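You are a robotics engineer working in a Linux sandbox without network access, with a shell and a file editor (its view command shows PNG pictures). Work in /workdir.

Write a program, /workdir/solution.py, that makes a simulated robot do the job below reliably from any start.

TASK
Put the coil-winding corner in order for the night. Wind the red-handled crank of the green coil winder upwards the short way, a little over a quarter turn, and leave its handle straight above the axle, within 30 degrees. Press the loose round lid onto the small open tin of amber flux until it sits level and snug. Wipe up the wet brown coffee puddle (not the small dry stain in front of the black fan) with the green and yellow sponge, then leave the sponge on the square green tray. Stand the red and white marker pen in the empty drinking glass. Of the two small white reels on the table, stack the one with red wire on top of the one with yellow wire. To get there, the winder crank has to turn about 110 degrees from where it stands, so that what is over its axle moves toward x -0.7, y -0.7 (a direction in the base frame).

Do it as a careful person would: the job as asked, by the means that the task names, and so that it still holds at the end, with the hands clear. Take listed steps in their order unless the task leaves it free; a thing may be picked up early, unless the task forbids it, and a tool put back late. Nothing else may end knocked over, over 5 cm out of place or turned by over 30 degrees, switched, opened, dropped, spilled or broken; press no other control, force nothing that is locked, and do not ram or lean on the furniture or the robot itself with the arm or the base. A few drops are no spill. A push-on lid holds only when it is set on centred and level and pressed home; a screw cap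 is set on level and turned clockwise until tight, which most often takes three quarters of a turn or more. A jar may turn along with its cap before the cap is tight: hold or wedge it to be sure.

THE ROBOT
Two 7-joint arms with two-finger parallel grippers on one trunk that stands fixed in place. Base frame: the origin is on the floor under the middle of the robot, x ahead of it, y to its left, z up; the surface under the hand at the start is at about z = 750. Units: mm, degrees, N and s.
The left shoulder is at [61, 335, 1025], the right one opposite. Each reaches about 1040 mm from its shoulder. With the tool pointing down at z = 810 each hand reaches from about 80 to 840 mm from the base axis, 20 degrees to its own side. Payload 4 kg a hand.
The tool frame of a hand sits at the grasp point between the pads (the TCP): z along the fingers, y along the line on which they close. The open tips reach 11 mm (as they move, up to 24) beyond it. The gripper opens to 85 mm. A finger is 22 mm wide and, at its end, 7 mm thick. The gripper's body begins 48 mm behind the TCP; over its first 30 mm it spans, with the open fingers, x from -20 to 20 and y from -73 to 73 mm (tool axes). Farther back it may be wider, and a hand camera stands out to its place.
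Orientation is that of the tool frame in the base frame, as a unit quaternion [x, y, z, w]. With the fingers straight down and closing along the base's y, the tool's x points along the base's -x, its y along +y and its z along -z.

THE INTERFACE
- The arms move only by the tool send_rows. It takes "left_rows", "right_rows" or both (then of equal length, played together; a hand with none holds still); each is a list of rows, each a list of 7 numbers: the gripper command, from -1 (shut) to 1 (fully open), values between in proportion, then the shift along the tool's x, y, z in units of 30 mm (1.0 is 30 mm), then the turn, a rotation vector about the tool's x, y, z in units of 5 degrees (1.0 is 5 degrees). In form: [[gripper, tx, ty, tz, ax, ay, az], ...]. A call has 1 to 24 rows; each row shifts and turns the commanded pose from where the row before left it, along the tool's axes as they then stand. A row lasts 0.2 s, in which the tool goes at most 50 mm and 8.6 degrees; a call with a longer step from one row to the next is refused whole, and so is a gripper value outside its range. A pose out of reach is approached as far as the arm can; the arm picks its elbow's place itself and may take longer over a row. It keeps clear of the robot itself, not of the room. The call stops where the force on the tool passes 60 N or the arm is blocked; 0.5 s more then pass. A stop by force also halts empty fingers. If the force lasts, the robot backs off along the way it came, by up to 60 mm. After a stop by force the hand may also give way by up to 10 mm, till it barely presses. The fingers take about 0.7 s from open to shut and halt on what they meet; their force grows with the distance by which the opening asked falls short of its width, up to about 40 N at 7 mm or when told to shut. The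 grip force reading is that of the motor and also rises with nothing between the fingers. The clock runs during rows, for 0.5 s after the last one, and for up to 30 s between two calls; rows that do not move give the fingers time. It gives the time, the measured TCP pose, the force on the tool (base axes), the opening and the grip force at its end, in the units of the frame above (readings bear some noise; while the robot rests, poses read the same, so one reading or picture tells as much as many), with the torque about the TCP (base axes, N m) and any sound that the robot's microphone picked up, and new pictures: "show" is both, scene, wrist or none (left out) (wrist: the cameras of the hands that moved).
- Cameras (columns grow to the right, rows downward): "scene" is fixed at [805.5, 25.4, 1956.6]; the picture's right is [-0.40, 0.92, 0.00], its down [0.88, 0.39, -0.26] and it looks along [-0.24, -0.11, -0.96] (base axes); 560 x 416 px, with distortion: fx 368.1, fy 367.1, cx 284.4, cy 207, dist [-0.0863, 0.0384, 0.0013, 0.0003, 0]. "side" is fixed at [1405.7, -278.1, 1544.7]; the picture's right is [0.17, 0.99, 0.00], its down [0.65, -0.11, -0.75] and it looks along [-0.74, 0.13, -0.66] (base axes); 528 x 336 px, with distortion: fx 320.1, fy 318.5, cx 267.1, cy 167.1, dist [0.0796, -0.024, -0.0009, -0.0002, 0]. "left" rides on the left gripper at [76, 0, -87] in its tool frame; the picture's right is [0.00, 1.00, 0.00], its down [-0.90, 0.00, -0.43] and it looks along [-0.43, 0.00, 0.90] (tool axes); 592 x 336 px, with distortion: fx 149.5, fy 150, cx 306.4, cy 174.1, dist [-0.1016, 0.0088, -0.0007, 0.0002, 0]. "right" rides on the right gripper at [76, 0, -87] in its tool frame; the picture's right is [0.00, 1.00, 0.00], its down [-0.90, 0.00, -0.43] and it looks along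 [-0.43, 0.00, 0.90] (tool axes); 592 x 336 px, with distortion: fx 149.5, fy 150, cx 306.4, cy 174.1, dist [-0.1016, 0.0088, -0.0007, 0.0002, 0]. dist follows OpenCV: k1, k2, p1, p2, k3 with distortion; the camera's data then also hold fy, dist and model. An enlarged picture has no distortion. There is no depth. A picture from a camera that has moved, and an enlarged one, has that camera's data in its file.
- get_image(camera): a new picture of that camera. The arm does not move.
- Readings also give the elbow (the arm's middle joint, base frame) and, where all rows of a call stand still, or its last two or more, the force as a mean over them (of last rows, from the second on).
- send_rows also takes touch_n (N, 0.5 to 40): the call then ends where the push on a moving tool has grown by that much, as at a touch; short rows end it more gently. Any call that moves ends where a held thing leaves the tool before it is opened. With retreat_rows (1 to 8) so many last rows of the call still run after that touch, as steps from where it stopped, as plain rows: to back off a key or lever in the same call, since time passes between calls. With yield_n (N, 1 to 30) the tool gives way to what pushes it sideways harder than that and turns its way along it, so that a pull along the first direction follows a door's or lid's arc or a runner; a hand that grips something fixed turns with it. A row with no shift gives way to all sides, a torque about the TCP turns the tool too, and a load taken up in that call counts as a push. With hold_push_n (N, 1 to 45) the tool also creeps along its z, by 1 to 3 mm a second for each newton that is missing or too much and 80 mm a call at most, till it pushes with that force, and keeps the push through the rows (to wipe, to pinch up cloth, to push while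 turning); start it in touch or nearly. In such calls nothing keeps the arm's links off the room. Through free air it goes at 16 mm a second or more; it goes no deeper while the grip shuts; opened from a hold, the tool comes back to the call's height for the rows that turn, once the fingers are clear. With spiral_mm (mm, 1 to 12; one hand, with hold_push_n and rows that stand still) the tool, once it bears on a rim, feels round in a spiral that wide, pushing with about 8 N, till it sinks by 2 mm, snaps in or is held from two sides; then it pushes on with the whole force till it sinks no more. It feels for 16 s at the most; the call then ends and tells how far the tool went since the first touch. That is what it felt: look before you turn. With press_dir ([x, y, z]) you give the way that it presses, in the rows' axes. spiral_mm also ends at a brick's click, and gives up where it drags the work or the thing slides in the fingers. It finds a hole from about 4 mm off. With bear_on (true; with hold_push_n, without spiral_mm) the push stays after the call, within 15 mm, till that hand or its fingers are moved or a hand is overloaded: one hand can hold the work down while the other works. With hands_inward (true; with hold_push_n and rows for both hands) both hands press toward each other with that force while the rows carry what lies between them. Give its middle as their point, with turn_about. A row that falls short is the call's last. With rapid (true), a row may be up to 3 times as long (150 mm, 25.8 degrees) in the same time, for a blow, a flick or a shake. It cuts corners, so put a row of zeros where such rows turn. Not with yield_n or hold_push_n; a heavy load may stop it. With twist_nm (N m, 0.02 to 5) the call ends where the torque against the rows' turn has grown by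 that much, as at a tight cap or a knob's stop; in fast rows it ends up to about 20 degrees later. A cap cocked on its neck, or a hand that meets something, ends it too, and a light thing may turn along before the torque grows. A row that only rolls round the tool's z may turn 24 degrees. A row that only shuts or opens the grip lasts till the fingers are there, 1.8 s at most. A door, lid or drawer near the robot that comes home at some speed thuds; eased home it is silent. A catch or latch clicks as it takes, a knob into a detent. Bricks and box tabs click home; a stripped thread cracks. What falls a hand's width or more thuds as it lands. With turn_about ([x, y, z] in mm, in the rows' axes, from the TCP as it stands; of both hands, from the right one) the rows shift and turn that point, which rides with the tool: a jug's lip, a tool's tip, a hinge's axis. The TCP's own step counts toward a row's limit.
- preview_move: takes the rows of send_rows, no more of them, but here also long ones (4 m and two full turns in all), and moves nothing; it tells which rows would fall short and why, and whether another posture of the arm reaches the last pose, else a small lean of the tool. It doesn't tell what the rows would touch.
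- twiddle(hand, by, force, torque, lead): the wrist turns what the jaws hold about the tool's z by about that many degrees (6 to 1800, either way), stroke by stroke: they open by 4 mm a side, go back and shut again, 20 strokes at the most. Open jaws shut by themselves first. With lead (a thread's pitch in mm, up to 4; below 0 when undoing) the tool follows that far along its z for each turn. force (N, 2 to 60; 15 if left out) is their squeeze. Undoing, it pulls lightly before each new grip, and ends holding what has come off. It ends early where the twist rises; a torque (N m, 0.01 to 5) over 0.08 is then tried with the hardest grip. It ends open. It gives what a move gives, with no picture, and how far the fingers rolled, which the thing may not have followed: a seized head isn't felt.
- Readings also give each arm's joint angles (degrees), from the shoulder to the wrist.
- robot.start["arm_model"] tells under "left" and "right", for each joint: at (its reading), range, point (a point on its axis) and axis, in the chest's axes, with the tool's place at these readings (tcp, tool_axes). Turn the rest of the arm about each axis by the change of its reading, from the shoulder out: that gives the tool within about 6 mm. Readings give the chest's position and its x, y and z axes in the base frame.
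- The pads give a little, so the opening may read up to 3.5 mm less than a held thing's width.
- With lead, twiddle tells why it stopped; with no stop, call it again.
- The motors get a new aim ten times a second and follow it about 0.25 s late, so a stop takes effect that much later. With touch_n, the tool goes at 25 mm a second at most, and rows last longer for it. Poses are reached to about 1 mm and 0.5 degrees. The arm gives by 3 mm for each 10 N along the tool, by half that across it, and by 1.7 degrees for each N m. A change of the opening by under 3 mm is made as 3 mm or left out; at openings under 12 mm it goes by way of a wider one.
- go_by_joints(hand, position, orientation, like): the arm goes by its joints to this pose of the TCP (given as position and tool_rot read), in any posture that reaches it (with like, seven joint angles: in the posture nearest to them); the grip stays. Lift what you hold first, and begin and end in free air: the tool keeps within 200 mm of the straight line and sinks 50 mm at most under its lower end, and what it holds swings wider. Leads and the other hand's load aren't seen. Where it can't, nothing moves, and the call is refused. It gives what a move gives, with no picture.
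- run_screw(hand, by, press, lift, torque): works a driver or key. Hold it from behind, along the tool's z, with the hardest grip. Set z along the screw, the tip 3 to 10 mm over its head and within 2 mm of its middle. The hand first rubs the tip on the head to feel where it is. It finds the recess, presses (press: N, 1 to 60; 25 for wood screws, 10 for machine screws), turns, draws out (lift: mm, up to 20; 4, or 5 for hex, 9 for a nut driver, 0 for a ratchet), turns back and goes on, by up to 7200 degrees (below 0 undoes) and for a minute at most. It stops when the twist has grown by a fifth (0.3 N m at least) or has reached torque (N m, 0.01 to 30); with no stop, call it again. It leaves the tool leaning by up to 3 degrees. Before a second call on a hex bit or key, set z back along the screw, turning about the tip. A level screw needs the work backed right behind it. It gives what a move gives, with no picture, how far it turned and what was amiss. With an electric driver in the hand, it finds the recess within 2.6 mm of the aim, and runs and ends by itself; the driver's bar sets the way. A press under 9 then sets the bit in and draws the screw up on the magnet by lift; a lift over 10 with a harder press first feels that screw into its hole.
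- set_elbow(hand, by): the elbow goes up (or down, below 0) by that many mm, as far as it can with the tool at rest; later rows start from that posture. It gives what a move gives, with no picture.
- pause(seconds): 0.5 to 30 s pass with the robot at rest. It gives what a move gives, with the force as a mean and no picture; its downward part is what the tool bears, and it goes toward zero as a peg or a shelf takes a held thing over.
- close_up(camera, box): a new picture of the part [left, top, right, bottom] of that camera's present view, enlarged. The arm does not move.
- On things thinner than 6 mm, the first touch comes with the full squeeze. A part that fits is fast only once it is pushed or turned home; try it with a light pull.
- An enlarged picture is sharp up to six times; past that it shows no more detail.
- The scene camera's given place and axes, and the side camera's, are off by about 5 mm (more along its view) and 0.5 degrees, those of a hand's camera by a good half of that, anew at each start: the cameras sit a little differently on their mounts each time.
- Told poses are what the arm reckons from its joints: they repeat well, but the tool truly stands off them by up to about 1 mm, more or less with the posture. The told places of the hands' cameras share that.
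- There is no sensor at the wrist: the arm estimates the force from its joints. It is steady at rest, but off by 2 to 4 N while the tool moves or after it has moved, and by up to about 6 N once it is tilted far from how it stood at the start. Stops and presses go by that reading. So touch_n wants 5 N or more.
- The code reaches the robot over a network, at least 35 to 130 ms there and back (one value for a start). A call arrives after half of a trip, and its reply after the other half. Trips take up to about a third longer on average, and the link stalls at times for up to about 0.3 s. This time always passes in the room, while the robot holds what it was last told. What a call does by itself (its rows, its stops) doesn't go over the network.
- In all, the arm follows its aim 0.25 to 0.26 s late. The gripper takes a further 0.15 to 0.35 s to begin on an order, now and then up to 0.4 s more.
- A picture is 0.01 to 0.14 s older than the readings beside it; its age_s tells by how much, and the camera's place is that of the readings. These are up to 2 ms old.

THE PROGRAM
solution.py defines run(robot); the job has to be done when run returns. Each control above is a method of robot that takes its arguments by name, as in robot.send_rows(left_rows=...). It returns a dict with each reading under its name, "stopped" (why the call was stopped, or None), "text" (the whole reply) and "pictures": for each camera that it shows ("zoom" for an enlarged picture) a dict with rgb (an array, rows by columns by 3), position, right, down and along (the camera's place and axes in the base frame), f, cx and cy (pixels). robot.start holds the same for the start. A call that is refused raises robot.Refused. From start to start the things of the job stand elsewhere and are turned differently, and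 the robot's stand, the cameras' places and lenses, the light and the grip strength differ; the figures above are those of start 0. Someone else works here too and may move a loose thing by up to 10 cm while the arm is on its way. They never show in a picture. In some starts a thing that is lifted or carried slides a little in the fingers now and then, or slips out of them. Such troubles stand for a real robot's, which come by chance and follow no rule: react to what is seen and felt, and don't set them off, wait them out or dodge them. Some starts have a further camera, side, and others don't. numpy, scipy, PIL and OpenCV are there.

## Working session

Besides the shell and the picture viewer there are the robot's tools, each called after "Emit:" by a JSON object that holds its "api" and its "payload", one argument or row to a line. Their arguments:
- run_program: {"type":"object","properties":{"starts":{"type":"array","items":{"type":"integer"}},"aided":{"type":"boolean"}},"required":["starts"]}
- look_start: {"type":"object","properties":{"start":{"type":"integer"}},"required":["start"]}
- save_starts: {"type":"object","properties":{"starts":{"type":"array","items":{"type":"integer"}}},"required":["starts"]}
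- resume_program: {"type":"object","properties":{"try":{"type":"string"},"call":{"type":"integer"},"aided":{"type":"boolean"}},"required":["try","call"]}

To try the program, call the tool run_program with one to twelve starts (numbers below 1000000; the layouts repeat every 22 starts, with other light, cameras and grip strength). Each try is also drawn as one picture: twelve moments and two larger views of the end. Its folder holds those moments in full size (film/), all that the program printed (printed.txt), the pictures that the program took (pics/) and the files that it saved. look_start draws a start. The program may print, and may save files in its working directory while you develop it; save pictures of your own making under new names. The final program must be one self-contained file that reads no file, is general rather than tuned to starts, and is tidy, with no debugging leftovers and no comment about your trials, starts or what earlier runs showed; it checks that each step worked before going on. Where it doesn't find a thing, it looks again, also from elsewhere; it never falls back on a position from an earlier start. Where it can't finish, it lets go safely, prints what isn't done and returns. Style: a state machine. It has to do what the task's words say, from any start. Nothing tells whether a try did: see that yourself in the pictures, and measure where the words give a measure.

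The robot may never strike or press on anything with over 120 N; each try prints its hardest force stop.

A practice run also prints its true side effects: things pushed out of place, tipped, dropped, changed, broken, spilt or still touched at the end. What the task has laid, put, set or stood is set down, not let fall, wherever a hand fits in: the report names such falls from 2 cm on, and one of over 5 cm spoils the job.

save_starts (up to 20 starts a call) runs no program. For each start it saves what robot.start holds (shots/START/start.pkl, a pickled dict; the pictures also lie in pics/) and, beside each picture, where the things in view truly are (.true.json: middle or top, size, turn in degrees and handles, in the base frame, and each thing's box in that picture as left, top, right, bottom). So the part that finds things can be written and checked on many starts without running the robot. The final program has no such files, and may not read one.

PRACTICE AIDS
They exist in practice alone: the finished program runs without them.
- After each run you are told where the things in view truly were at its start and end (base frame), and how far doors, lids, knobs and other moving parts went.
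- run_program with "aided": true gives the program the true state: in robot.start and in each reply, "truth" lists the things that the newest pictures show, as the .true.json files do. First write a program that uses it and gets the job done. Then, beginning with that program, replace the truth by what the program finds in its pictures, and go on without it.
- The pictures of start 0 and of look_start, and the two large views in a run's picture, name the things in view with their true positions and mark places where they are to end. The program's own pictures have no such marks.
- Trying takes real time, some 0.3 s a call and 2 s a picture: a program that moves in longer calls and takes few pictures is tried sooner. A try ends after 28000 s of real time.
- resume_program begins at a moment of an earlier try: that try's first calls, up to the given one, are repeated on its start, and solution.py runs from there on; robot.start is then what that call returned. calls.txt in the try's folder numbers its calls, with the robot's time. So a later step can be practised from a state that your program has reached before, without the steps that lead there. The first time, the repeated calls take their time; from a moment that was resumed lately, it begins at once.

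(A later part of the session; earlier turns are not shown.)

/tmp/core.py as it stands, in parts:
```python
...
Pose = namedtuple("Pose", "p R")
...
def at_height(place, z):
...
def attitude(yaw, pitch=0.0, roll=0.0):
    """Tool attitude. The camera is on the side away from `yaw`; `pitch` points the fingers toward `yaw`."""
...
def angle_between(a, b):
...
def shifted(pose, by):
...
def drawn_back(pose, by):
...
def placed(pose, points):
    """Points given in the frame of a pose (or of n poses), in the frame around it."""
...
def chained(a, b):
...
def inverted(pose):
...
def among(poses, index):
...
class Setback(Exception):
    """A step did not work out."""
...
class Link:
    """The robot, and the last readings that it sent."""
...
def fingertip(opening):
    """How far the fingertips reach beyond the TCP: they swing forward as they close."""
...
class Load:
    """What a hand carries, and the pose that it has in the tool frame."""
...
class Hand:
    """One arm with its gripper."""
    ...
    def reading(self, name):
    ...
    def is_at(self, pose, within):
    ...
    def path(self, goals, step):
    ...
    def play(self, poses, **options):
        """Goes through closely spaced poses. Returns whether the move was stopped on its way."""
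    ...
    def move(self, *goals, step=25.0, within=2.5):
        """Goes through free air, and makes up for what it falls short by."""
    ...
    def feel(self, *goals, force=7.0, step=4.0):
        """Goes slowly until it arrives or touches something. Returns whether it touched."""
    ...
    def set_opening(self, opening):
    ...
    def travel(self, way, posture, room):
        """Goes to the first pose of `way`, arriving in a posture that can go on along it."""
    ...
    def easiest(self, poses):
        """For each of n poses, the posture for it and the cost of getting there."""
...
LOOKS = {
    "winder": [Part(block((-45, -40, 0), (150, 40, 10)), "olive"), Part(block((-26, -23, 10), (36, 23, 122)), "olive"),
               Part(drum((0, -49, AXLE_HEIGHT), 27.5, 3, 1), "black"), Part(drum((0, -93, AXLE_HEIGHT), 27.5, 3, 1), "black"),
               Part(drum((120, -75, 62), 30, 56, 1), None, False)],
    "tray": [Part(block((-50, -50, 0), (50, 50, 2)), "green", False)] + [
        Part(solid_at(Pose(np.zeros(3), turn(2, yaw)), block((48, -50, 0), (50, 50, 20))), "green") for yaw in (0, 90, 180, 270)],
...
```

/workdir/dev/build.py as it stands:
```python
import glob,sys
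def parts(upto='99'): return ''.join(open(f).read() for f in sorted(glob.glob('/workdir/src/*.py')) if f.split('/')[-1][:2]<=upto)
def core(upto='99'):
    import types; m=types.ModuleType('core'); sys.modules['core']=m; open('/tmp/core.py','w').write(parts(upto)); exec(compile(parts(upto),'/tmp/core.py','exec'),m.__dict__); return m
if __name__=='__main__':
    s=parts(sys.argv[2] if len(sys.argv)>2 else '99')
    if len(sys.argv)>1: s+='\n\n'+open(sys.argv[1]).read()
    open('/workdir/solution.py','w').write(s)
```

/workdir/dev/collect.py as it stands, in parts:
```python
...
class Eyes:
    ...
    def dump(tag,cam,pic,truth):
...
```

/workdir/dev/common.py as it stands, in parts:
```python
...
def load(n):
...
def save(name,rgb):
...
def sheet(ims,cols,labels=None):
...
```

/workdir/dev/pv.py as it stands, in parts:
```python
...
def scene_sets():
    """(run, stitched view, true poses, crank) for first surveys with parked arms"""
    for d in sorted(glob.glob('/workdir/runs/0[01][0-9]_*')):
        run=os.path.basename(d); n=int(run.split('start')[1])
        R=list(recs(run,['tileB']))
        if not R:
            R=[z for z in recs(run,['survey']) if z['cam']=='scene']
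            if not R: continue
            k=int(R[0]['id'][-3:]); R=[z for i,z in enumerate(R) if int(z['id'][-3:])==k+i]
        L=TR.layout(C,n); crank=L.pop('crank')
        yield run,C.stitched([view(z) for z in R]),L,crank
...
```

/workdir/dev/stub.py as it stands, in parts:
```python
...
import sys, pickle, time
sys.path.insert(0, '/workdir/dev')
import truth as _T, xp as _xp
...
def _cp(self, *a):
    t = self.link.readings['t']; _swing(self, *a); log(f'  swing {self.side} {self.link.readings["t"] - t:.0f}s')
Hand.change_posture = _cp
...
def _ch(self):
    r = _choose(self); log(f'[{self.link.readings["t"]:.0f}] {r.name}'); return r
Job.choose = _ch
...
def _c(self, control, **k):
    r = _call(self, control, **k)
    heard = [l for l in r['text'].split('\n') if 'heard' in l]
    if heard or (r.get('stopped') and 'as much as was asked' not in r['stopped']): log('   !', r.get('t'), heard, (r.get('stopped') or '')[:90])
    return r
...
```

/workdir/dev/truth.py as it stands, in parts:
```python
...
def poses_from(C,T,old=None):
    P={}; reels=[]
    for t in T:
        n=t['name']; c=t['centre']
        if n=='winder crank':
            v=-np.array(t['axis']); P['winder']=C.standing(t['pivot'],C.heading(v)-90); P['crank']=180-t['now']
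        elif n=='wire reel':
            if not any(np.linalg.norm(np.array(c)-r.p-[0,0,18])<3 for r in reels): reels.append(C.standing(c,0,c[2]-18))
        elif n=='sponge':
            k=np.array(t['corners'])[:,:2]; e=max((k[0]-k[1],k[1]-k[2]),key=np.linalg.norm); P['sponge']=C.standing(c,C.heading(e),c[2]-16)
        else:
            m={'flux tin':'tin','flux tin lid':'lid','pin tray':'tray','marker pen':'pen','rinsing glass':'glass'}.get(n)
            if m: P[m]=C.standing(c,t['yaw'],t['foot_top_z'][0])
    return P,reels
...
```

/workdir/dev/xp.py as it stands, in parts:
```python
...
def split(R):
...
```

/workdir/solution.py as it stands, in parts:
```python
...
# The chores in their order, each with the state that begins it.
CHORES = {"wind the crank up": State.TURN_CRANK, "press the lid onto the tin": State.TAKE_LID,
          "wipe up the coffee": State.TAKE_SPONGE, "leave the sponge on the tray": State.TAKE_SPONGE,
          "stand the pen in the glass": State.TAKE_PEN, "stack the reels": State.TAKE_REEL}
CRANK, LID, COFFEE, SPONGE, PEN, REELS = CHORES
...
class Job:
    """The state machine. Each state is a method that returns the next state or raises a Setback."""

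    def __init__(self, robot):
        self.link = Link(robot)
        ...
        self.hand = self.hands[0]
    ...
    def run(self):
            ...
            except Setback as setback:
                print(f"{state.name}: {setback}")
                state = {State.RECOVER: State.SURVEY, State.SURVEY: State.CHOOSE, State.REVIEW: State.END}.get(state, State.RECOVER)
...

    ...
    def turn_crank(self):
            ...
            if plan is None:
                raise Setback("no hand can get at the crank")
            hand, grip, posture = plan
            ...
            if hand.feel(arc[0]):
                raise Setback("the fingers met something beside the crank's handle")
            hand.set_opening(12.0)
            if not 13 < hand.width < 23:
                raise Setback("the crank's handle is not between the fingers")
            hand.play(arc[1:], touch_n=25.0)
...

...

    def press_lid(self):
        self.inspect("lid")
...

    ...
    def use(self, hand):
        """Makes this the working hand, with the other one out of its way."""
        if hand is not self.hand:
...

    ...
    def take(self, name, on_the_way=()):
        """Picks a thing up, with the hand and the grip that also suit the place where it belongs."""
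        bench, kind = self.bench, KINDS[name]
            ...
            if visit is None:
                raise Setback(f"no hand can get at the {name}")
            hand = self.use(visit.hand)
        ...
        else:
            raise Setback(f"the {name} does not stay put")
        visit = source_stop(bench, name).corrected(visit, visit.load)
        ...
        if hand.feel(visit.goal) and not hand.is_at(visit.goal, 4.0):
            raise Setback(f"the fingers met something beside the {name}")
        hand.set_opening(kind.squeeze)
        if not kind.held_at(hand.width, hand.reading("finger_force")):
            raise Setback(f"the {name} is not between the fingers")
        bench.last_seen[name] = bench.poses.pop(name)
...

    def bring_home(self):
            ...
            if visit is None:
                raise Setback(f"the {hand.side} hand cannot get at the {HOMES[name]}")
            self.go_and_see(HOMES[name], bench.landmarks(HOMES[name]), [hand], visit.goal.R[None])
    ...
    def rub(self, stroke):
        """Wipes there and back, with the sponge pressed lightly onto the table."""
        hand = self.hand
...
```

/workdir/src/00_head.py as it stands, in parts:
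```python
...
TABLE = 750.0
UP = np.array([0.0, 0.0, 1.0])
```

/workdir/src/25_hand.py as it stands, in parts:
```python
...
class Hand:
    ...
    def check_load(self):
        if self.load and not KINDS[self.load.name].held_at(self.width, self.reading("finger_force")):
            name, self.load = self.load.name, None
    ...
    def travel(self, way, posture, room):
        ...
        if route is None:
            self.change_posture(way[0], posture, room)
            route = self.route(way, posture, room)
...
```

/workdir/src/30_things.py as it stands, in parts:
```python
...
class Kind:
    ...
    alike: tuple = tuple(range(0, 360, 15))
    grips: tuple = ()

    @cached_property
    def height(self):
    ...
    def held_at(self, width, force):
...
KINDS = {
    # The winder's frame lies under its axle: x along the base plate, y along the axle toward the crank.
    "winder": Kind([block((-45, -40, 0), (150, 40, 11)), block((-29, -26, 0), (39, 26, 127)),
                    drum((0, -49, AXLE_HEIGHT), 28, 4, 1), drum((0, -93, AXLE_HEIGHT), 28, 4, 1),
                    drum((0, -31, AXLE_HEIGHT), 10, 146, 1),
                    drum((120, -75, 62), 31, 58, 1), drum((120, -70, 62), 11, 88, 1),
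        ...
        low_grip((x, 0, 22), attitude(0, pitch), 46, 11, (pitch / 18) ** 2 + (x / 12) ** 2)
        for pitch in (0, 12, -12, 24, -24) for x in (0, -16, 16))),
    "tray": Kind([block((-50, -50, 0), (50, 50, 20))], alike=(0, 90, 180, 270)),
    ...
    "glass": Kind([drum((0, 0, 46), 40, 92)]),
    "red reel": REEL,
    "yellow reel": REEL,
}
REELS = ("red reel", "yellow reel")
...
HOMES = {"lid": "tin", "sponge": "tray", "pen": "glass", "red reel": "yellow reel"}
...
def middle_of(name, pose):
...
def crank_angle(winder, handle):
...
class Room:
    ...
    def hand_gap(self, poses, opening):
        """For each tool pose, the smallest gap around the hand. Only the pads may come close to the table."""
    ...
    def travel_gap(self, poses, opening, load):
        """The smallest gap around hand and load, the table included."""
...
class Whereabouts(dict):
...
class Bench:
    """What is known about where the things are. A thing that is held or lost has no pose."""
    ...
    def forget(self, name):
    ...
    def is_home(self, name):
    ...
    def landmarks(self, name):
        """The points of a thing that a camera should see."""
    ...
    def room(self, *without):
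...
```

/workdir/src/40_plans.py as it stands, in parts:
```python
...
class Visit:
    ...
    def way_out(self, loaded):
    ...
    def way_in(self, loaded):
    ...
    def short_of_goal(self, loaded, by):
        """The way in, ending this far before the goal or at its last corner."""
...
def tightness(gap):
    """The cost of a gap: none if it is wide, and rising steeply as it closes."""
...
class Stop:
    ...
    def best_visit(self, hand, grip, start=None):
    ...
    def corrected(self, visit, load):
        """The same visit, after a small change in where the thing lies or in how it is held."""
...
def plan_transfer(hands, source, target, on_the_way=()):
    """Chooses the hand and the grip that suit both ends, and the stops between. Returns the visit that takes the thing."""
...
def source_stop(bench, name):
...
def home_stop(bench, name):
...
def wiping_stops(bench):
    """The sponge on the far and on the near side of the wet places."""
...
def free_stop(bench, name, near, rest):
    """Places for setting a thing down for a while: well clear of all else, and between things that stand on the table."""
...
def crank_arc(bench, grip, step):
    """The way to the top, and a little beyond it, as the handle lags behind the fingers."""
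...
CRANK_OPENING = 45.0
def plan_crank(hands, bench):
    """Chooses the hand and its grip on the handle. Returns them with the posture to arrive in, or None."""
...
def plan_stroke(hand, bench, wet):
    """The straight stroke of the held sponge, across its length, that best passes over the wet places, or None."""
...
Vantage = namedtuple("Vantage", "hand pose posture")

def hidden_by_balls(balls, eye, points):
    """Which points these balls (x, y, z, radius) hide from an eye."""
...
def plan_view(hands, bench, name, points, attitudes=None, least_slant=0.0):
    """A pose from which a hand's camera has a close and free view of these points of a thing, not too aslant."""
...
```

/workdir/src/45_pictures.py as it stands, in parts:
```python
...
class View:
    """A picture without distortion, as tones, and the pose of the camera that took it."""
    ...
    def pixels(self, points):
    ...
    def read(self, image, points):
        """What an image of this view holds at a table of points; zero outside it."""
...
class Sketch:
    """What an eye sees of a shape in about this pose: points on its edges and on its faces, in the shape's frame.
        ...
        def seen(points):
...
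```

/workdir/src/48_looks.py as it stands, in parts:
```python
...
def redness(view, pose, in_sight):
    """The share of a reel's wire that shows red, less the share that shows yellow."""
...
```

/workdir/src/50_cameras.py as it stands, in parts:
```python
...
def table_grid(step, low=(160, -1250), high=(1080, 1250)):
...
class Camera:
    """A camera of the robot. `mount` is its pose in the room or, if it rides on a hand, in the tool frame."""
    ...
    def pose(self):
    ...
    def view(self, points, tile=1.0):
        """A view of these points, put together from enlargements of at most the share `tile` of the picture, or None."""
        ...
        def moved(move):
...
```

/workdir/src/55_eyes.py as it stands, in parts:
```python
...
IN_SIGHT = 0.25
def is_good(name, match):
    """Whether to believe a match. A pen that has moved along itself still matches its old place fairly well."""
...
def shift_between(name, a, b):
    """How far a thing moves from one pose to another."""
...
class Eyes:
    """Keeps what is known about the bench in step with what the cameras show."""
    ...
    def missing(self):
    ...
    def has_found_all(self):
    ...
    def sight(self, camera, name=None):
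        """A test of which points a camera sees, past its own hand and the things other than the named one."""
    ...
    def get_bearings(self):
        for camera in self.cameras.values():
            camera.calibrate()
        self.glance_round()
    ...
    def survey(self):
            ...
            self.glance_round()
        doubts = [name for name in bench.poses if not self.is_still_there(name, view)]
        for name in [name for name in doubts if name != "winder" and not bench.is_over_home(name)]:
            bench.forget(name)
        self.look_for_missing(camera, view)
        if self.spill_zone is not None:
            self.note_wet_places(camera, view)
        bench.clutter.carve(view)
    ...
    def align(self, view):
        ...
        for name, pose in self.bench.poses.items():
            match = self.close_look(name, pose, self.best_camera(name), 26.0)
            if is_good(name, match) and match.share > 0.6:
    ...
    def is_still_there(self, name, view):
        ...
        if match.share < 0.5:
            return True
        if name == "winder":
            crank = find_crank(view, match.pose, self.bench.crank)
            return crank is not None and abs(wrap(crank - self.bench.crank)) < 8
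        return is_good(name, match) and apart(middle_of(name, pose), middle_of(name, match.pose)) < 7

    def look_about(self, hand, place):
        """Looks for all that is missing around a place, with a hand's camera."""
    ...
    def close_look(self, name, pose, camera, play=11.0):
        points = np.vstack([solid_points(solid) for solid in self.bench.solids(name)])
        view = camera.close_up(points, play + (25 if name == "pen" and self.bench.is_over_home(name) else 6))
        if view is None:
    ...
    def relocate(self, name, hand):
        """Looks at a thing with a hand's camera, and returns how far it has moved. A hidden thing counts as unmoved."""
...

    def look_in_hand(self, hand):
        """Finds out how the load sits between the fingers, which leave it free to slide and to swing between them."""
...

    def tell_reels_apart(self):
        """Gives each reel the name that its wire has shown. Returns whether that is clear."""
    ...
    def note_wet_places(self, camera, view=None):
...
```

```bash
cd /workdir; python3 - <<'E'
p='/workdir/src/55_eyes.py'; s=open(p).read()
s=s.replace('''                return True
        return False

    # -- from close by''','''                return True
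        self.ruled_out = [entry for entry in self.ruled_out if entry[0] != name]
        return False

    # -- from close by''')
open(p,'w').write(s)
E
cat > src/60_job.py <<'E'


# ---------------------------------------------------------------- the job

class State(Enum):
    BEGIN = auto()
    SURVEY = auto()
    SEARCH = auto()
    CHOOSE = auto()
    TURN_CRANK = auto()
    TAKE_LID = auto()
    SET_LID = auto()
    PRESS_LID = auto()
    TAKE_SPONGE = auto()
    WIPE = auto()
    FETCH_SPONGE = auto()
    LEAVE_SPONGE = auto()
    TAKE_PEN = auto()
    STAND_PEN = auto()
    TAKE_REEL = auto()
    STACK_REEL = auto()
    RECOVER = auto()
    REVIEW = auto()
    FINISH = auto()
    END = auto()


# The chores in their order: the state that begins each, and the thing that it needs in the hand.
Chore = namedtuple("Chore", "words state thing")
CHORES = CRANK, LID, COFFEE, SPONGE, PEN, STACK = (
    Chore("wind the crank up", State.TURN_CRANK, None),
    Chore("press the lid onto the tin", State.TAKE_LID, "lid"),
    Chore("wipe up the coffee", State.TAKE_SPONGE, "sponge"),
    Chore("leave the sponge on the tray", State.FETCH_SPONGE, "sponge"),
    Chore("stand the pen in the glass", State.TAKE_PEN, "pen"),
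    Chore("stack the red reel on the yellow one", State.TAKE_REEL, "red reel"))
# Where a setback leads, if not to RECOVER.
AFTER_SETBACK = {State.BEGIN: State.SURVEY, State.SURVEY: State.SEARCH, State.SEARCH: State.CHOOSE,
                 State.RECOVER: State.SURVEY, State.REVIEW: State.CHOOSE, State.FINISH: State.END}
TRIES, SEARCHES = 7, 3
SMALL_SHIFT = 8.0
SEATED_LID_TOP = TABLE + 25.0
FEW_DROPS = 8
LOOKOUTS = [(x, y) for x, y in product((420.0, 680.0), (-170.0, 170.0, -500.0, 500.0))]


class Job:
    """The state machine. Each state is a method that returns the next state or raises a Setback."""

    def __init__(self, robot):
        self.link = Link(robot)
        self.hands = [Hand(self.link, side) for side in ("left", "right")]
        self.bench = Bench([hand.linkage.shoulder for hand in self.hands])
        self.eyes = Eyes(self.link, self.hands, self.bench)
        self.hand = self.hands[0]
        self.way_back = []
        self.tries = dict.fromkeys(CHORES, 0)
        self.searches = 0
        self.lid_pressed = self.reviewed = False

    def run(self):
        state = State.BEGIN
        while state is not State.END:
            try:
                state = getattr(self, state.name.lower())()
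            except Setback as setback:
                print(f"{state.name}: {setback}")
                state = AFTER_SETBACK.get(state, State.RECOVER)
        for chore in CHORES:
            if not self.is_done(chore):
                print(f"Not done: {chore.words}")

    def is_done(self, chore):
        if chore is CRANK:
            return abs(self.bench.crank) < 15
        if chore is COFFEE:
            return self.eyes.spill_zone is not None and len(self.bench.wet) <= FEW_DROPS
        return self.bench.is_home(chore.thing) and (chore is not LID or self.lid_pressed)

    # -- states

    def begin(self):
        self.eyes.get_bearings()
        return State.SURVEY

    def survey(self):
        for hand in self.hands:
            self.park(hand)
        for name in self.eyes.survey():
            self.inspect(name)
        return State.SEARCH

    def search(self):
        """Looks for what is missing from other places, first where it was last seen."""
        if not self.eyes.has_found_all() and self.searches < SEARCHES and not self.hand.load:
            self.searches += 1
            last_seen = [self.bench.last_seen[name] for name in self.eyes.missing() if name in self.bench.last_seen]
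            for place in last_seen + LOOKOUTS:
                if not self.eyes.has_found_all() and self.hover(at_height(place, 1000.0), self.hands):
                    self.eyes.look_about(self.hand, place)
        return State.CHOOSE

    def choose(self):
        for chore in CHORES:
            if not self.is_done(chore) and self.tries[chore] < TRIES:
                self.tries[chore] += 1
                self.reviewed = False
                return State.RECOVER if self.hand.load and self.hand.load.name != chore.thing else chore.state
        return State.FINISH if self.reviewed else State.REVIEW

    def turn_crank(self):
        bench = self.bench
        self.inspect("winder")
        if self.is_done(CRANK):
            return State.CHOOSE
        plan = plan_crank(self.hands, bench)
        if plan is None:
            raise Setback("no hand can get at the crank")
        hand, grip, posture = plan
        self.use(hand).set_opening(CRANK_OPENING)
        arc = crank_arc(bench, grip, 6.0)
        hand.travel([drawn_back(arc[0], 90)] + arc, posture, bench.room())
        self.way_back = [drawn_back(arc[0], 90)]
        hand.move(drawn_back(arc[0], 36))
        if hand.feel(arc[0]):
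            raise Setback("the fingers met something beside the crank's handle")
        hand.set_opening(12.0)
        if not 13 < hand.width < 23:
            raise Setback("the crank's handle is not between the fingers")
        hand.play(arc[1:], touch_n=25.0)
        self.way_back = [drawn_back(hand.pose, 70)]
        bench.crank = crank_angle(bench.poses["winder"], chained(hand.pose, inverted(grip)).p)
        hand.set_opening(CRANK_OPENING)
        self.back_out()
        self.inspect("winder")
        return State.CHOOSE

    def take_lid(self):
        self.lid_pressed = False
        self.take("lid")
        return State.SET_LID

    def set_lid(self):
        hand, visit = self.hand, self.bring_home()
        self.lower(visit, leeway=6.0, beyond=12.0, force=21.0)
        self.lid_pressed = "snap" in hand.heard
        self.let_go(visit)
        self.check("lid")
        return State.CHOOSE if self.lid_pressed else State.PRESS_LID

    def press_lid(self):
        """Presses on the middle of the lid with the shut fingers, which also tells how high it sits."""
        hand = self.hand
        top = at_height(self.bench.poses["tin"].p, SEATED_LID_TOP + fingertip(0.0))
        hand.set_opening(0.0)
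        if not self.hover(top + 35 * UP, [hand]):
            raise Setback("the fingers cannot get over the lid")
        seated = Pose(top, hand.pose.R)
        self.way_back = [shifted(seated, 60 * UP)]
        hand.move(shifted(seated, 14 * UP), within=1.0)
        hand.feel(shifted(seated, -14 * UP), force=30.0, step=0.8)
        self.lid_pressed = "snap" in hand.heard or hand.pose.p[2] < top[2] + 1.0
        self.back_out()
        hand.set_opening(KINDS["lid"].opening)
        self.check("lid")
        return State.CHOOSE

    def take_sponge(self):
        if self.eyes.spill_zone is None:
            raise Setback("the coffee has not been found")
        self.take("sponge", wiping_stops(self.bench))
        return State.WIPE

    def wipe(self):
        hand, bench = self.hand, self.bench
        self.see_wet_places()
        wet = bench.wet
        for count in range(3):
            stroke = plan_stroke(hand, bench, wet) if len(wet) > FEW_DROPS else None
            if stroke is None:
                break
            self.rub(stroke)
            wet = stroke.missed
        if wet is not bench.wet:
            self.see_wet_places()
        return State.CHOOSE

    def fetch_sponge(self):
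        self.take("sponge")
        return State.LEAVE_SPONGE

    def leave_sponge(self):
        self.set_home(leeway=7.0, beyond=6.0)
        return State.CHOOSE

    def take_pen(self):
        self.take("pen")
        return State.STAND_PEN

    def stand_pen(self):
        self.set_home(leeway=30.0, beyond=25.0)
        return State.CHOOSE

    def take_reel(self):
        if not self.hand.load:
            for name in reversed(REELS):
                self.inspect(name, least_slant=35.0)
            if not self.eyes.tell_reels_apart():
                raise Setback("the colours of the reels' wires do not show")
        self.take("red reel")
        return State.STACK_REEL

    def stack_reel(self):
        self.set_home(leeway=7.0, beyond=8.0)
        return State.CHOOSE

    def recover(self):
        """Gets the hand free and empty."""
        hand = self.hand
        if not hand.load and hand.reading("finger_force") > 2:
            hand.set_opening(min(hand.width + 16, 85.0))
        self.back_out()
        if hand.load:
            self.put_back()
        return State.SURVEY

    def review(self):
        """Looks over all of the work again, as a later step may have upset an earlier one."""
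        self.reviewed = True
        return self.survey()

    def finish(self):
        if self.hand.load:
            self.put_back()
        for hand in self.hands:
            self.park(hand)
        return State.END

    # -- going and looking

    def use(self, hand):
        """Makes this the working hand, with the other one out of its way."""
        if hand is not self.hand:
            self.park(self.hand)
            self.hand = hand
        return hand

    def park(self, hand):
        place = hand.linkage.shoulder + [360.0, 170.0 * np.sign(hand.linkage.shoulder[1]), 75.0]
        if np.linalg.norm(hand.pose.p - place) > 10:
            vantage = plan_hover([hand], self.bench, place)
            hand.travel([vantage.pose], vantage.posture, self.bench.room())

    def hover(self, place, hands):
        """Brings one of these hands to a place, pointing down. Returns whether one can get there."""
        vantage = plan_hover(hands, self.bench, place)
        if vantage:
            self.go_to(vantage)
        return bool(vantage)

    def go_to(self, vantage):
        self.use(vantage.hand).travel([vantage.pose], vantage.posture, self.bench.room())

    def back_out(self):
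        way, self.way_back = self.way_back, []
        if way:
            self.hand.move(*way, step=12.0, within=6.0)

    def inspect(self, name, attitudes=None, least_slant=0.0):
        """Takes a close look at a thing, and another if it was not where it was thought to be."""
        hands = [self.hand] if self.hand.load else self.hands
        for _ in range(3):
            self.go_to(plan_view(hands, self.bench, name, self.bench.landmarks(name), attitudes, least_slant))
            if self.eyes.relocate(name, self.hand) < 30:
                return

    def check(self, name):
        self.inspect(name)
        if not self.bench.is_home(name):
            raise Setback(f"the {name} does not sit well with the {HOMES[name]}")

    def see_wet_places(self):
        if len(self.bench.wet):
            self.go_to(plan_view([self.hand], self.bench, "coffee", self.bench.wet[::len(self.bench.wet) // 60 + 1]))
            self.eyes.note_wet_places(self.eyes.cameras[self.hand])

    # -- handling things

    def take(self, name, on_the_way=()):
        """Picks a thing up, with the hand and the grip that also suit the place where it belongs."""
        if self.hand.load:
            return
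        bench, kind = self.bench, KINDS[name]
        visit = self.approach(name, on_the_way)
        hand = visit.hand
        hand.move(visit.short_of_goal(False, 34.0)[-1], within=1.0)
        if hand.feel(visit.goal) and not hand.is_at(visit.goal, 4.0):
            raise Setback(f"the fingers met something beside the {name}")
        hand.set_opening(kind.squeeze)
        if not kind.held_at(hand.width, hand.reading("finger_force")):
            raise Setback(f"the {name} is not between the fingers")
        bench.forget(name)
        hand.load = Load(name, shifted(visit.load.pose, kind.sag * UP))
        self.way_back = visit.way_out(True)
        self.back_out()
        self.eyes.look_in_hand(hand)

    def approach(self, name, on_the_way):
        """Brings open fingers close to a thing, starting afresh whenever it turns out to have been moved."""
        bench = self.bench
        for _ in range(5):
            visit = plan_transfer(self.hands, source_stop(bench, name), home_stop(bench, name), on_the_way)
            if visit is None:
                raise Setback(f"no hand can get at the {name}")
            hand = self.use(visit.hand)
            hand.set_opening(KINDS[name].opening)
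            hand.travel(visit.way_in(False), visit.posture, bench.room())
            if self.eyes.relocate(name, hand) > SMALL_SHIFT:
                continue
            visit = source_stop(bench, name).corrected(visit, visit.load)
            self.way_back = visit.way_out(False)
            hand.move(*visit.short_of_goal(False, 38.0), step=15.0)
            if self.eyes.relocate(name, hand) <= SMALL_SHIFT:
                return source_stop(bench, name).corrected(visit, visit.load)
            self.back_out()
        raise Setback(f"the {name} does not stay put")

    def bring_home(self):
        """Carries the load to just above its place, which it looks at first."""
        hand, bench, name = self.hand, self.bench, self.hand.load.name
        for _ in range(5):
            visit = home_stop(bench, name).best_visit(hand, inverted(hand.load.pose))
            if visit is None:
                raise Setback(f"the {hand.side} hand cannot get at the {HOMES[name]}")
            was = bench.poses[HOMES[name]]
            self.inspect(HOMES[name], None if name == "pen" else visit.goal.R[None])
            if shift_between(HOMES[name], was, bench.poses[HOMES[name]]) > SMALL_SHIFT:
                continue
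            visit = home_stop(bench, name).corrected(visit, hand.load)
            hand.travel(visit.way_in(True), visit.posture, bench.room())
            self.eyes.look_in_hand(hand)
            shift = self.eyes.relocate(HOMES[name], hand)
            fresh = home_stop(bench, name).corrected(visit, hand.load)
            if shift <= SMALL_SHIFT and angle_between(fresh.goal.R, visit.goal.R) < 8 and np.linalg.norm(fresh.goal.p - visit.goal.p) < 12:
                self.way_back = fresh.way_out(True)
                hand.move(*fresh.short_of_goal(True, 45.0)[:-1], step=12.0, within=1.0)
                return fresh
        raise Setback(f"the {name} and the {HOMES[name]} do not stay put")

    def lower(self, visit, leeway, beyond, force=5.0):
        """Lowers the load until it bears on something, which must be no more than `leeway` above where it should."""
        hand = self.hand
        if hand.feel(shifted(visit.goal, leeway * UP)):
            raise Setback(f"the {visit.load.name} met something on its way down")
        hand.feel(shifted(visit.goal, -beyond * UP), force=force, step=0.8 if force > 10 else 1.2)

    def set_home(self, leeway, beyond):
        visit = self.bring_home()
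        self.lower(visit, leeway, beyond)
        self.let_go(visit)
        self.check(visit.load.name)

    def let_go(self, visit):
        hand = self.hand
        load, hand.load = hand.load, None
        self.bench.poses[load.name] = chained(hand.pose, load.pose)
        self.way_back = [shifted(hand.pose, offset) for offset in visit.empty_way]
        hand.set_opening(KINDS[load.name].release)
        if load.name == "sponge":
            # The tray's wall leaves the fingers little room; above it they can let the sponge spring back fully.
            hand.move(shifted(hand.pose, 8 * UP))
            hand.set_opening(85.0)
        self.back_out()

    def put_back(self):
        """Sets the load down on a free part of the table; a reel that has swung round may have to lie on its side."""
        hand, name = self.hand, self.hand.load.name
        self.eyes.look_in_hand(hand)
        for rest in (UPRIGHT, ON_ITS_SIDE) if name in REELS else (UPRIGHT,):
            if visit := free_stop(self.bench, name, hand.pose.p, rest).best_visit(hand, inverted(hand.load.pose)):
                hand.travel(visit.way_in(True), visit.posture, self.bench.room())
                hand.feel(shifted(visit.goal, -15 * UP), force=5.0, step=1.5)
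                self.let_go(visit)
                self.bench.forget(name)
                return
        raise Setback(f"there is no place for the {name}")

    def rub(self, stroke):
        """Wipes there and back, with the sponge pressed lightly onto the table."""
        hand = self.hand
        hand.travel([shifted(stroke.start, 35 * UP), stroke.start, stroke.end], stroke.posture, self.bench.room())
        self.way_back = [shifted(stroke.start, 45 * UP)]
        if not hand.feel(shifted(stroke.start, 6 * UP)):
            hand.feel(shifted(stroke.start, -8 * UP), force=5.0, step=1.0)
        sink = (hand.pose.p[2] - stroke.start.p[2]) * UP
        for end in (stroke.end, stroke.start):
            if hand.play(hand.path([shifted(end, sink)], 10.0)):
                raise Setback("the sponge met something")
        self.back_out()
        self.eyes.look_in_hand(hand)


def run(robot):
    Job(robot).run()
E
python3 - <<'E'
def sub(p,*pairs):
    p='/workdir/src/'+p; s=open(p).read()
    for a,b in pairs:
        assert s.count(a)==1,(p,a,s.count(a)); s=s.replace(a,b)
    open(p,'w').write(s)
sub('30_things.py',("    grips: tuple = ()\n","    grips: tuple = ()\n    sag: float = 0.0\n"),
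("        for pitch in (0, 12, -12, 24, -24) for x in (0, -16, 16))),","        for pitch in (0, 12, -12, 24, -24) for x in (0, -16, 16)), sag=6.0),"))
sub('40_plans.py',('''def hidden_by_balls(''','''def plan_hover(hands, bench, place):
    """The easiest way for one of these hands to be at a place, pointing down, or None."""
    poses = Pose(np.tile(place, (24, 1)), attitude(np.arange(0.0, 360.0, 15.0)))
    best, best_cost = None, np.inf
    for hand in hands:
        postures, costs = hand.easiest(poses)
        costs += tightness(bench.room().travel_gap(poses, hand.width, hand.load))
        if costs.min() < best_cost:
            best, best_cost = Vantage(hand, among(poses, costs.argmin()), postures[costs.argmin()]), costs.min()
    return best


def hidden_by_balls('''))
E
cat > dev/hooks.py <<'E'
# ---- logging hooks (development only; the truth is only compared against, never used)
import sys, pickle, time
sys.path.insert(0, '/workdir/dev')
import truth as _T
_C = __import__('types').SimpleNamespace(**globals())
_S = __import__('types').SimpleNamespace(k=0, truth=[], pic=None, job=None, t0=time.time())
_NM = {'lid': 'flux tin lid', 'pen': 'marker pen', 'red reel': 'wire reel', 'yellow reel': 'wire reel', 'sponge': 'sponge', 'tin': 'flux tin', 'tray': 'pin tray', 'glass': 'rinsing glass'}
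def log(*a): print(*a, file=open('log.txt', 'a'))
def _r(v, d=1): return np.round(np.asarray(v, float), d).tolist()
def _err(name, pose, R=np.eye(3)):
    if pose is None: return ''
    if name == 'winder':
        ts = [t for t in _S.truth if t['name'] == 'winder crank']
        return ts and f"e{_r((pose.p - ts[0]['pivot'])[:2])} crank {_S.job.bench.crank:.0f}/{180 - ts[0]['now']:.0f}" or ''
    c = middle_of(name, pose); ts = [t for t in _S.truth if t['name'] == _NM[name]]
    if not ts: return ''
    t = min(ts, key=lambda t: np.linalg.norm(t['centre'] - c))
    return f"e{_r((c - t['centre']) @ R)}" + (f" tilt{t['tilt']}" if t.get('tilt') else '')
def _m(m): return f'w{m.worth:.2f} o{m.outline:.2f} c{m.colour:.2f} s{m.share:.2f}'
def _dump(tag, view, **k):
    if view is None: return
    _S.k += 1; j = _S.job
    pickle.dump(dict(tones=view.tones.astype(np.float16), camera=tuple(view.camera), focal=view.focal, centre=view.centre, truth=_S.truth,
        poses={n: tuple(p) for n, p in j.bench.poses.items()}, crank=j.bench.crank, side=j.hand.side,
        hands={h.side: dict(pose=tuple(h.pose), width=h.width, load=h.load and (h.load.name, tuple(h.load.pose)), mount=tuple(j.eyes.cameras[h].mount)) for h in j.hands}, **k),
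        open(f'y{_S.k:03d}_{tag}.pkl', 'wb'))
    return _S.k
def _wrap(cls, name):
    def deco(f):
        old = getattr(cls, name); setattr(cls, name, lambda self, *a, **k: f(old, self, *a, **k))
    return deco
@_wrap(Job, 'run')
def _(old, self):
    _S.job = self; old(self); log(f'END t={self.link.readings["t"]:.0f} real={time.time() - _S.t0:.0f} cpu={time.process_time():.0f}', [c.words for c in CHORES if not self.is_done(c)])
_print = print
def print(*a, **k):
    _print(*a, **k)
    if 'file' not in k: log('  >>', *a)
@_wrap(Link, 'call')
def _(old, self, control, **k):
    r = old(self, control, **k)
    if control == 'close_up': _S.truth = (_S.truth if _S.pic == 'open' else []) + (r.get('truth') or []); _S.pic = _S.pic and 'open'
    heard = [l for l in r['text'].split('\n') if 'heard' in l]
    if heard or (r.get('stopped') and 'as much as was asked' not in r['stopped']): log('   !', r.get('t'), heard, (r.get('stopped') or '')[:90])
    return r
@_wrap(Camera, 'view')
def _(old, self, *a):
    _S.pic = 'new'; v = _S.view = old(self, *a); _S.pic = None; return v
@_wrap(Camera, 'calibrate')
def _(old, self):
    p = self.mount.p; old(self); log('calib', self.name, _r(self.mount.p - p))
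@_wrap(Camera, 'align')
def _(old, self, seen, true):
    p = self.mount; old(self, seen, true); log('align', len(seen), _r(self.mount.p - p.p), round(angle_between(p.R, self.mount.R), 2))
@_wrap(Eyes, 'close_look')
def _(old, self, name, pose, camera, *a):
    m = old(self, name, pose, camera, *a); k = _dump(name.replace(' ', ''), _S.view, name=name, start=tuple(pose), cam=camera.name, match=m.pose and tuple(m.pose))
    log(f'  {k} {"look" if self.aligned else "far"} {name} {camera.name[0]} {_m(m)}', _err(name, m.pose), '' if is_good(name, m) or m.share <= IN_SIGHT else 'BAD'); return m
@_wrap(Eyes, 'look_for')
def _(old, self, name, camera, view, *a):
    r = old(self, name, camera, view, *a)
    if self.aligned and (not r or name in self.bench.last_seen): log('  search', name, camera.name, r, r and _r(self.bench.poses[name].p), r and _err(name, self.bench.poses[name]), _dump('search', view, name=name, cam=camera.name))
    return r
@_wrap(Eyes, 'is_still_there')
def _(old, self, name, view):
    r = old(self, name, view)
    if not r: log('  not still there:', name, _m(_S.fit))
    return r
@_wrap(Eyes, 'survey')
def _(old, self):
    first = not self.aligned; r = old(self); b = self.bench
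    log(f'[{self.hands[0].link.readings["t"]:.0f}] survey missing', self.missing(), 'doubts', r, 'wet', len(b.wet), 'redness', _r(list(self.redness.values()), 2))
    if first: pickle.dump(dict(heights=b.clutter.heights.astype(np.uint8), poses={n: tuple(p) for n, p in b.poses.items()}, wet=b.wet), open('first.pkl', 'wb'))
    return r
_fit = fit
def fit(*a, **k):
    _S.fit = _fit(*a, **k); _S.fits = getattr(_S, 'fits', [])[-9:] + [_S.fit]; return _S.fit
@_wrap(Eyes, 'look_in_hand')
def _(old, self, hand):
    was = hand.load; _S.fits = []; old(self, hand); n = was.name; d = chained(hand.load.pose, inverted(was.pose))
    k = _dump(n.replace(' ', '') + '_held', _S.view, name=n, start=tuple(was.pose), cam=hand.side)
    log(f'  {k} held {n} {_m(_S.fits[0])}', f'multi {max(m.worth for m in _S.fits[1:]):.2f}' if _S.fits[1:] else '', 'by', _r(middle_of(n, hand.load.pose) - middle_of(n, was.pose)),
        f'{Rotation.from_matrix(d.R).as_rotvec(degrees=True)[1]:.0f}deg', _err(n, chained(hand.pose, hand.load.pose), hand.pose.R))
@_wrap(Eyes, 'note_wet_places')
def _(old, self, camera, *a):
    old(self, camera, *a); log('  wet', camera.name, len(self.bench.wet), _dump('wet', _S.view, cam=camera.name, wet=self.bench.wet) if not a else '')
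@_wrap(Eyes, 'tell_reels_apart')
def _(old, self):
    log('  redness', _r(list(self.redness.values()), 2)); return old(self)
@_wrap(Hand, 'change_posture')
def _(old, self, *a):
    t = self.link.readings['t']; old(self, *a); log(f'  swing {self.side} {self.link.readings["t"] - t:.0f}s', self.load and 'LOADED' or '')
@_wrap(Job, 'choose')
def _(old, self):
    r = old(self); log(f'[{self.link.readings["t"]:.0f}] {r.name}'); return r
@_wrap(Job, 'lower')
def _(old, self, visit, *a, **k):
    old(self, visit, *a, **k); log('  lowered', visit.load.name, round(self.hand.pose.p[2] - visit.goal.p[2], 1), self.hand.heard)
@_wrap(Job, 'press_lid')
def _(old, self):
    log('  PRESS'); return old(self)
@_wrap(Job, 'approach')
def _(old, self, name, *a):
    v = old(self, name, *a); R = v.goal.R
    log(f'  grip {name} {v.hand.side} p{-np.degrees(np.arcsin(R[2, 0])):.0f} r{np.degrees(np.arcsin(R[2, 1])):.0f} cost{v.cost:.1f} gap{self.bench.room(name).hand_gap(v.goal, KINDS[name].opening):.0f}'); return v
E
cd dev; python3 build.py hooks.py; python3 -c "
import sys; sys.path.insert(0,'/workdir'); import solution"
```

```text
(no output)
```

Emit:
{"api": "run_program", "payload": {
  "starts": [0],
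  "aided": true
}}

```text
start 0: the program ran to its end; ended at 279 s after 193 calls; force stops 0; side effects: none; picture: runs/013_start0/film.png
truly, at the start (base frame, mm): winder crank middle [525.0, 261.0, 839.0], turned to 70.0 degrees (shut 0.0, open 360.0); flux tin middle [451.0, -140.0, 761.0], turned -33.0 degrees; sponge middle [601.0, 54.0, 766.0]; pin tray middle [676.0, -225.0, 760.0], turned -116.0 degrees; marker pen middle [890.0, -480.0, 759.0], turned 2.0 degrees; rinsing glass middle [758.0, -380.0, 796.0], turned 26.0 degrees; wire reel middle [310.0, 38.0, 768.0], turned -20.0 degrees; wire reel middle [397.0, 218.0, 768.0], turned 58.0 degrees; counter reset button middle [505.0, 265.0, 876.0], slid to -0.0 (shut 0.0, open 2.0); copper wire spool middle [638.0, 296.0, 812.0], turned to 0.0 degrees (shut 0.0, open 360.0); fan rotor middle [733.0, 111.0, 842.0], turned to 0.0 degrees (shut 0.0, open 360.0); flux tin lid middle [537.0, -169.0, 754.0], turned -45.0 degrees; fume fan switch middle [698.0, 76.0, 780.0], turned to 8.0 degrees (shut 8.0, open -8.0); fume fan middle [725.0, 103.0, 829.0], turned -45.0 degrees
truly, at the end (base frame, mm): winder crank middle [514.0, 250.0, 862.0], turned to 179.5 degrees (shut 0.0, open 360.0); flux tin middle [451.0, -140.0, 761.0], turned -33.0 degrees; sponge middle [675.0, -226.0, 768.0]; pin tray middle [675.0, -226.0, 760.0], turned -116.0 degrees; marker pen middle [750.0, -388.0, 829.0], turned 56.0 degrees; rinsing glass middle [758.0, -380.0, 796.0], turned 26.0 degrees; wire reel middle [399.0, 218.0, 804.0], turned 36.0 degrees; wire reel middle [397.0, 218.0, 768.0], turned 58.0 degrees; counter reset button middle [505.0, 265.0, 876.0], slid to -0.0 (shut 0.0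, open 2.0); alcohol dispenser middle [580.0, 467.0, 793.0], turned -45.0 degrees; copper wire spool middle [638.0, 296.0, 812.0], turned to 25.9 degrees (shut 0.0, open 360.0); fume fan plug middle [720.0, 465.0, 795.0], turned -45.0 degrees
truly, parts that move: winder crank turns from 0 (shut) to 360 (open) degrees: 70 at the start, 69.9 to 179.5 on the way, 179.5 at the end; counter reset button slides from 0 (shut) to 2 (open) mm: -0 at the start, -0 to -0 on the way, -0 at the end; copper wire spool turns from 0 (shut) to 360 (open) degrees: 0 at the start, 0 to 25.9 on the way, 25.9 at the end; fan rotor turns from 0 (shut) to 360 (open) degrees: 0 at the start, 0 to 0 on the way, 0 at the end; fume fan switch turns from 8 (shut) to -8 (open) degrees: 8 at the start, 8 to 8 on the way, 8 at the end; soldering station heater switch turns from 8 (shut) to -8 (open) degrees: 8 at the start, 8 to 8 on the way, 8 at the end; heat dial turns from -120 (shut) to 120 (open) degrees: -60 at the start, -60 to -60 on the way, -60 at the end; volts dial turns from -120 (shut) to 120 (open) degrees: 0 at the start, 0 to 0 on the way, 0 at the end
```

```bash
cd /workdir; cat runs/013_start0/log.txt; cat runs/013_start0/printed.txt; du -sh runs/013_start0; df -h . | tail -1
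```

```text
calib left [-2.0, -0.8, 1.0]
calib right [0.8, 0.9, -2.7]
  1 far winder l w0.62 o0.54 c0.79 s1.00 e[-2.0, 0.1] crank 110/110 
  2 far tray r w0.80 o0.71 c0.98 s1.00 e[2.6, 2.6, 0.0] 
  3 far sponge l w0.00 o0.00 c0.00 s0.00  
  4 far tin r w0.49 o0.49 c0.50 s0.55 e[-0.8, -12.2, 0.0] 
  5 far lid r w0.86 o0.83 c0.91 s1.00  
  6 far pen r w0.74 o0.62 c0.98 s1.00 e[0.8, 2.1, 0.0] 
  7 far glass r w0.75 o0.75 c0.75 s1.00 e[3.2, 1.1, -0.0] 
  8 far red reel l w0.83 o0.79 c0.91 s0.92 e[-1.2, 0.4, -0.0] 
  None far yellow reel l w0.00 o0.00 c0.00 s0.00  
align 6 [-0.1, 2.2, 9.1] 0.57
  wet scene 1071 
[8] survey missing [] doubts [] wet 1071 redness [-0.02, 0.08]
[8] TURN_CRANK
  9 look winder l w0.57 o0.45 c0.81 s1.00 e[-0.7, 0.2] crank 110/110 
  10 look winder l w0.63 o0.50 c0.88 s0.85 e[-0.4, -1.1] crank 0/0 
[73] TAKE_LID
  11 look lid r w0.95 o0.92 c1.00 s1.00 e[1.2, 0.5, 0.5] 
  12 look lid r w0.97 o0.96 c1.00 s1.00 e[1.4, 0.4, 0.5] 
  grip lid right p0 r-0 cost0.2 gap32
  13 held lid w0.94 o0.94 c0.94 s0.98  by [0.1, -0.0, -0.4] -0deg e[-0.0, 0.8, -1.0]
  14 look tin r w1.00 o0.99 c1.00 s1.00 e[0.8, 1.3, -0.0] 
  15 held lid w0.95 o0.95 c0.94 s0.97  by [0.1, -0.0, -0.2] -0deg e[0.1, -0.1, -0.4]
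  16 look tin r w0.96 o0.96 c0.96 s0.43 e[1.0, 0.5, -0.0] 
   ! 101.3 ['heard: snap'] 
  lowered lid -5.0  snap
  17 look lid r w0.89 o0.87 c0.93 s1.00 e[0.9, 0.6, -0.4] 
[107] TAKE_SPONGE
  18 look sponge r w0.73 o0.59 c1.00 s1.00 e[-0.6, 1.1, 0.0] 
  19 look sponge r w0.72 o0.58 c1.00 s1.00 e[-0.4, 0.8, 0.0] 
  grip sponge right p0 r-0 cost1.0 gap18
  20 held sponge w0.63 o0.47 c0.96 s0.70  by [0.7, 0.1, 2.7] -4deg e[0.8, 0.8, 1.9]
  wet right 1000 21
  22 held sponge w0.58 o0.42 c0.90 s0.70 multi 0.64 by [-0.7, 0.8, 1.4] -1deg e[1.2, 0.8, 2.9]
  wet right 0 23
[145] FETCH_SPONGE
  24 look tray r w0.89 o0.84 c1.00 s1.00 e[1.3, 0.7, 0.0] 
  25 held sponge w0.71 o0.60 c0.92 s0.70  by [0.8, -0.0, -1.3] 2deg e[2.2, 0.7, 1.1]
  26 look tray r w0.93 o0.90 c1.00 s0.46 e[0.8, 1.0, 0.0] 
  lowered sponge -4.0 
  27 look sponge r w0.86 o0.79 c1.00 s0.77 e[0.6, 1.2, 0.5] 
[165] TAKE_PEN
  28 look pen r w0.78 o0.71 c0.93 s1.00 e[-0.4, 1.7, 0.0] 
  29 look pen r w0.78 o0.71 c0.93 s1.00 e[0.2, 1.8, 0.0] 
  grip pen right p-15 r-0 cost0.3 gap26
  30 held pen w0.87 o0.83 c0.95 s0.72  by [-0.6, -0.5, 4.6] -3deg e[0.1, -2.1, 4.2] tilt1
  31 look glass r w0.75 o0.75 c0.75 s1.00 e[1.9, -0.4, -0.0] 
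  32 held pen w0.79 o0.73 c0.92 s0.75  by [3.4, 0.3, 3.6] -1deg e[1.9, -1.7, 8.3] tilt87
  33 look glass r w0.97 o0.97 c0.97 s0.89 e[0.8, 0.2, -0.0] 
  lowered pen -4.6 
  34 look pen r w0.77 o0.70 c0.90 s1.00 e[7.4, 10.2, -4.6] tilt90 
[211] TAKE_REEL
  35 look yellow reel r w0.82 o0.82 c0.82 s1.00 e[0.5, -0.1, -0.0] 
  36 look red reel r w0.81 o0.80 c0.83 s1.00 e[0.3, 1.2, -0.0] 
  redness [-0.25, 0.3]
  37 look red reel r w0.89 o0.93 c0.80 s1.00 e[0.7, 0.5, -0.0] 
  38 look red reel r w0.86 o0.88 c0.82 s1.00 e[0.5, 0.5, -0.0] 
  grip red reel right p0 r-0 cost0.2 gap29
  39 held red reel w0.69 o0.87 c0.32 s0.93  by [0.6, -0.1, 0.9] -1deg e[-2.0, 0.0, 1.1]
  40 look yellow reel r w0.94 o0.98 c0.86 s1.00 e[0.6, 0.9, -0.0] 
  41 held red reel w0.79 o0.85 c0.68 s0.92  by [-0.4, 0.1, 0.1] 1deg e[-1.9, -1.1, 0.7] tilt1
  42 look yellow reel r w0.62 o0.85 c0.15 s0.72 e[0.2, 0.9, -0.0] 
  lowered red reel -0.2 
  43 look red reel r w0.89 o0.93 c0.80 s0.97 e[-1.5, 0.5, -0.9] 
[260] REVIEW
  not still there: pen w0.67 o0.58 c0.85 s1.00
  wet scene 0 
[268] survey missing [] doubts ['pen'] wet 0 redness [0.41, -0.29]
  44 look pen r w0.79 o0.71 c0.97 s1.00 e[12.3, 6.3, -3.3] tilt90 
[276] FINISH
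END t=279 real=616 cpu=70 []
75M	runs/013_start0
/dev/vda        252G  3.5G   78G   5% /
```

```bash
cd /workdir/dev; cat > yv.py <<'E'
"""helpers for y*.pkl dumps of hooks.py"""
from common import *
import build, time, sys, types
from scipy.spatial.transform import Rotation as Rot
C=build.core('55')
NM={'lid':'flux tin lid','pen':'marker pen','red reel':'wire reel','yellow reel':'wire reel','sponge':'sponge','tin':'flux tin','tray':'pin tray','glass':'rinsing glass'}
def ys(pattern='*',tags=None,ks=None):
    for d in sorted(glob.glob('/workdir/runs/'+pattern)):
        for f in sorted(glob.glob(d+'/y[0-9][0-9][0-9]_*.pkl')):
            b=os.path.basename(f); tag=b[5:-4]
            if (tags and tag not in tags) or (ks and int(b[1:4]) not in ks): continue
            y=types.SimpleNamespace(**pickle.load(open(f,'rb'))); y.tag=tag; y.id=os.path.basename(d).replace('_start','s')+'/'+b[1:4]
            y.view=C.View(y.tones.astype(np.float32),C.Pose(*y.camera),y.focal,y.centre); yield y
def rgb(v):
    t=v.tones+[.16,-.2,5.2]; g=t[...,2]-(t[...,0]+t[...,1])/3
    return (np.exp(np.dstack([g+t[...,0],g,g+t[...,1]]))-8).clip(0,255).astype(np.uint8)
def eyes(y):
    """an Eyes that answers every request with the dumped view"""
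    E=C.Eyes.__new__(C.Eyes); b=C.Bench.__new__(C.Bench); b.poses=C.Whereabouts({k:C.Pose(*v) for k,v in y.poses.items()}); b.crank=y.crank; b.arm_bases=[]; b.clutter=None; b.last_seen={}
    E.bench=b; E.aligned=True; E.redness=dict.fromkeys(C.REELS,0.); E.ruled_out=[]; E.cameras={}; E.spots=C.table_grid(8.); E.hands=[]
    class H: pass
    for side,h in y.hands.items():
        hand=H(); hand.side=side; hand.pose=C.Pose(*h['pose']); hand.width=h['width']; hand.load=h['load'] and C.Load(h['load'][0],C.Pose(*h['load'][1]))
        hand.linkage=types.SimpleNamespace(shoulder=np.array([61,335 if side=='left' else -335,1025.]))
        cam=C.Camera.__new__(C.Camera); cam.hand=hand; cam.name=side; cam.mount=C.Pose(*h['mount']); cam.view=lambda *a:y.view; E.cameras[hand]=cam; E.hands.append(hand)
        if side==y.cam: E.hand,E.cam=hand,cam
    if y.cam=='scene':
        cam=C.Camera.__new__(C.Camera); cam.hand=None; cam.name='scene'; cam.mount=y.view.camera; cam.view=lambda *a:y.view; E.cam=E.overhead=cam
    return E
def true_centre(y,name,near):
    ts=[t for t in y.truth if t['name']==NM[name]]
    return np.array(min(ts,key=lambda t:np.linalg.norm(t['centre']-near))['centre']) if ts else None
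def draw(im,v,parts,pose,ins=None,col=(0,255,255)):
    sk=C.Sketch(parts,pose,v.camera.p,ins)
    for u in v.pixels(C.placed(pose,sk.edges)):
        if np.abs(u).max()<5000: cv2.circle(im,(int(round(u[0]*16)),int(round(u[1]*16))),20,col,-1,cv2.LINE_AA,4)
    return im
def overlay(y):
    im=rgb(y.view); E=eyes(y); n=getattr(y,'name',None)
    if y.tag=='wet':
        for u in y.view.pixels(y.wet): cv2.circle(im,(int(u[0]),int(u[1])),1,(0,255,255),-1)
    elif y.tag.endswith('held'): draw(im,y.view,C.LOOKS[n],C.chained(E.hand.pose,E.hand.load.pose),E.sight(E.cam,n))
    elif y.tag=='search':
        if n in y.poses: draw(im,y.view,C.LOOKS[n],E.bench.poses[n])
    else:
        draw(im,y.view,C.LOOKS[n],C.Pose(*y.start),E.sight(E.cam,n),(255,0,255))
        if y.match: draw(im,y.view,C.LOOKS[n],C.Pose(*y.match),E.sight(E.cam,n))
    return im
if __name__=='__main__':
    Y=[y for a in sys.argv[2:] for y in ys(a.split('/')[0]+'*' if '_' not in a else a.split('/')[0],ks=[int(k) for k in a.split('/')[1].split(',')])]
    W=int(sys.argv[1]); ims=[overlay(y) for y in Y]
    save('z',sheet([cv2.resize(i,None,fx=W/i.shape[1],fy=W/i.shape[1],interpolation=cv2.INTER_AREA) for i in ims],min(len(ims),max(1,1200//W)),[y.id for y in Y]))
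E
python3 yv.py 400 013/22,25,28,30,32,34
```

```text
(no output)
```

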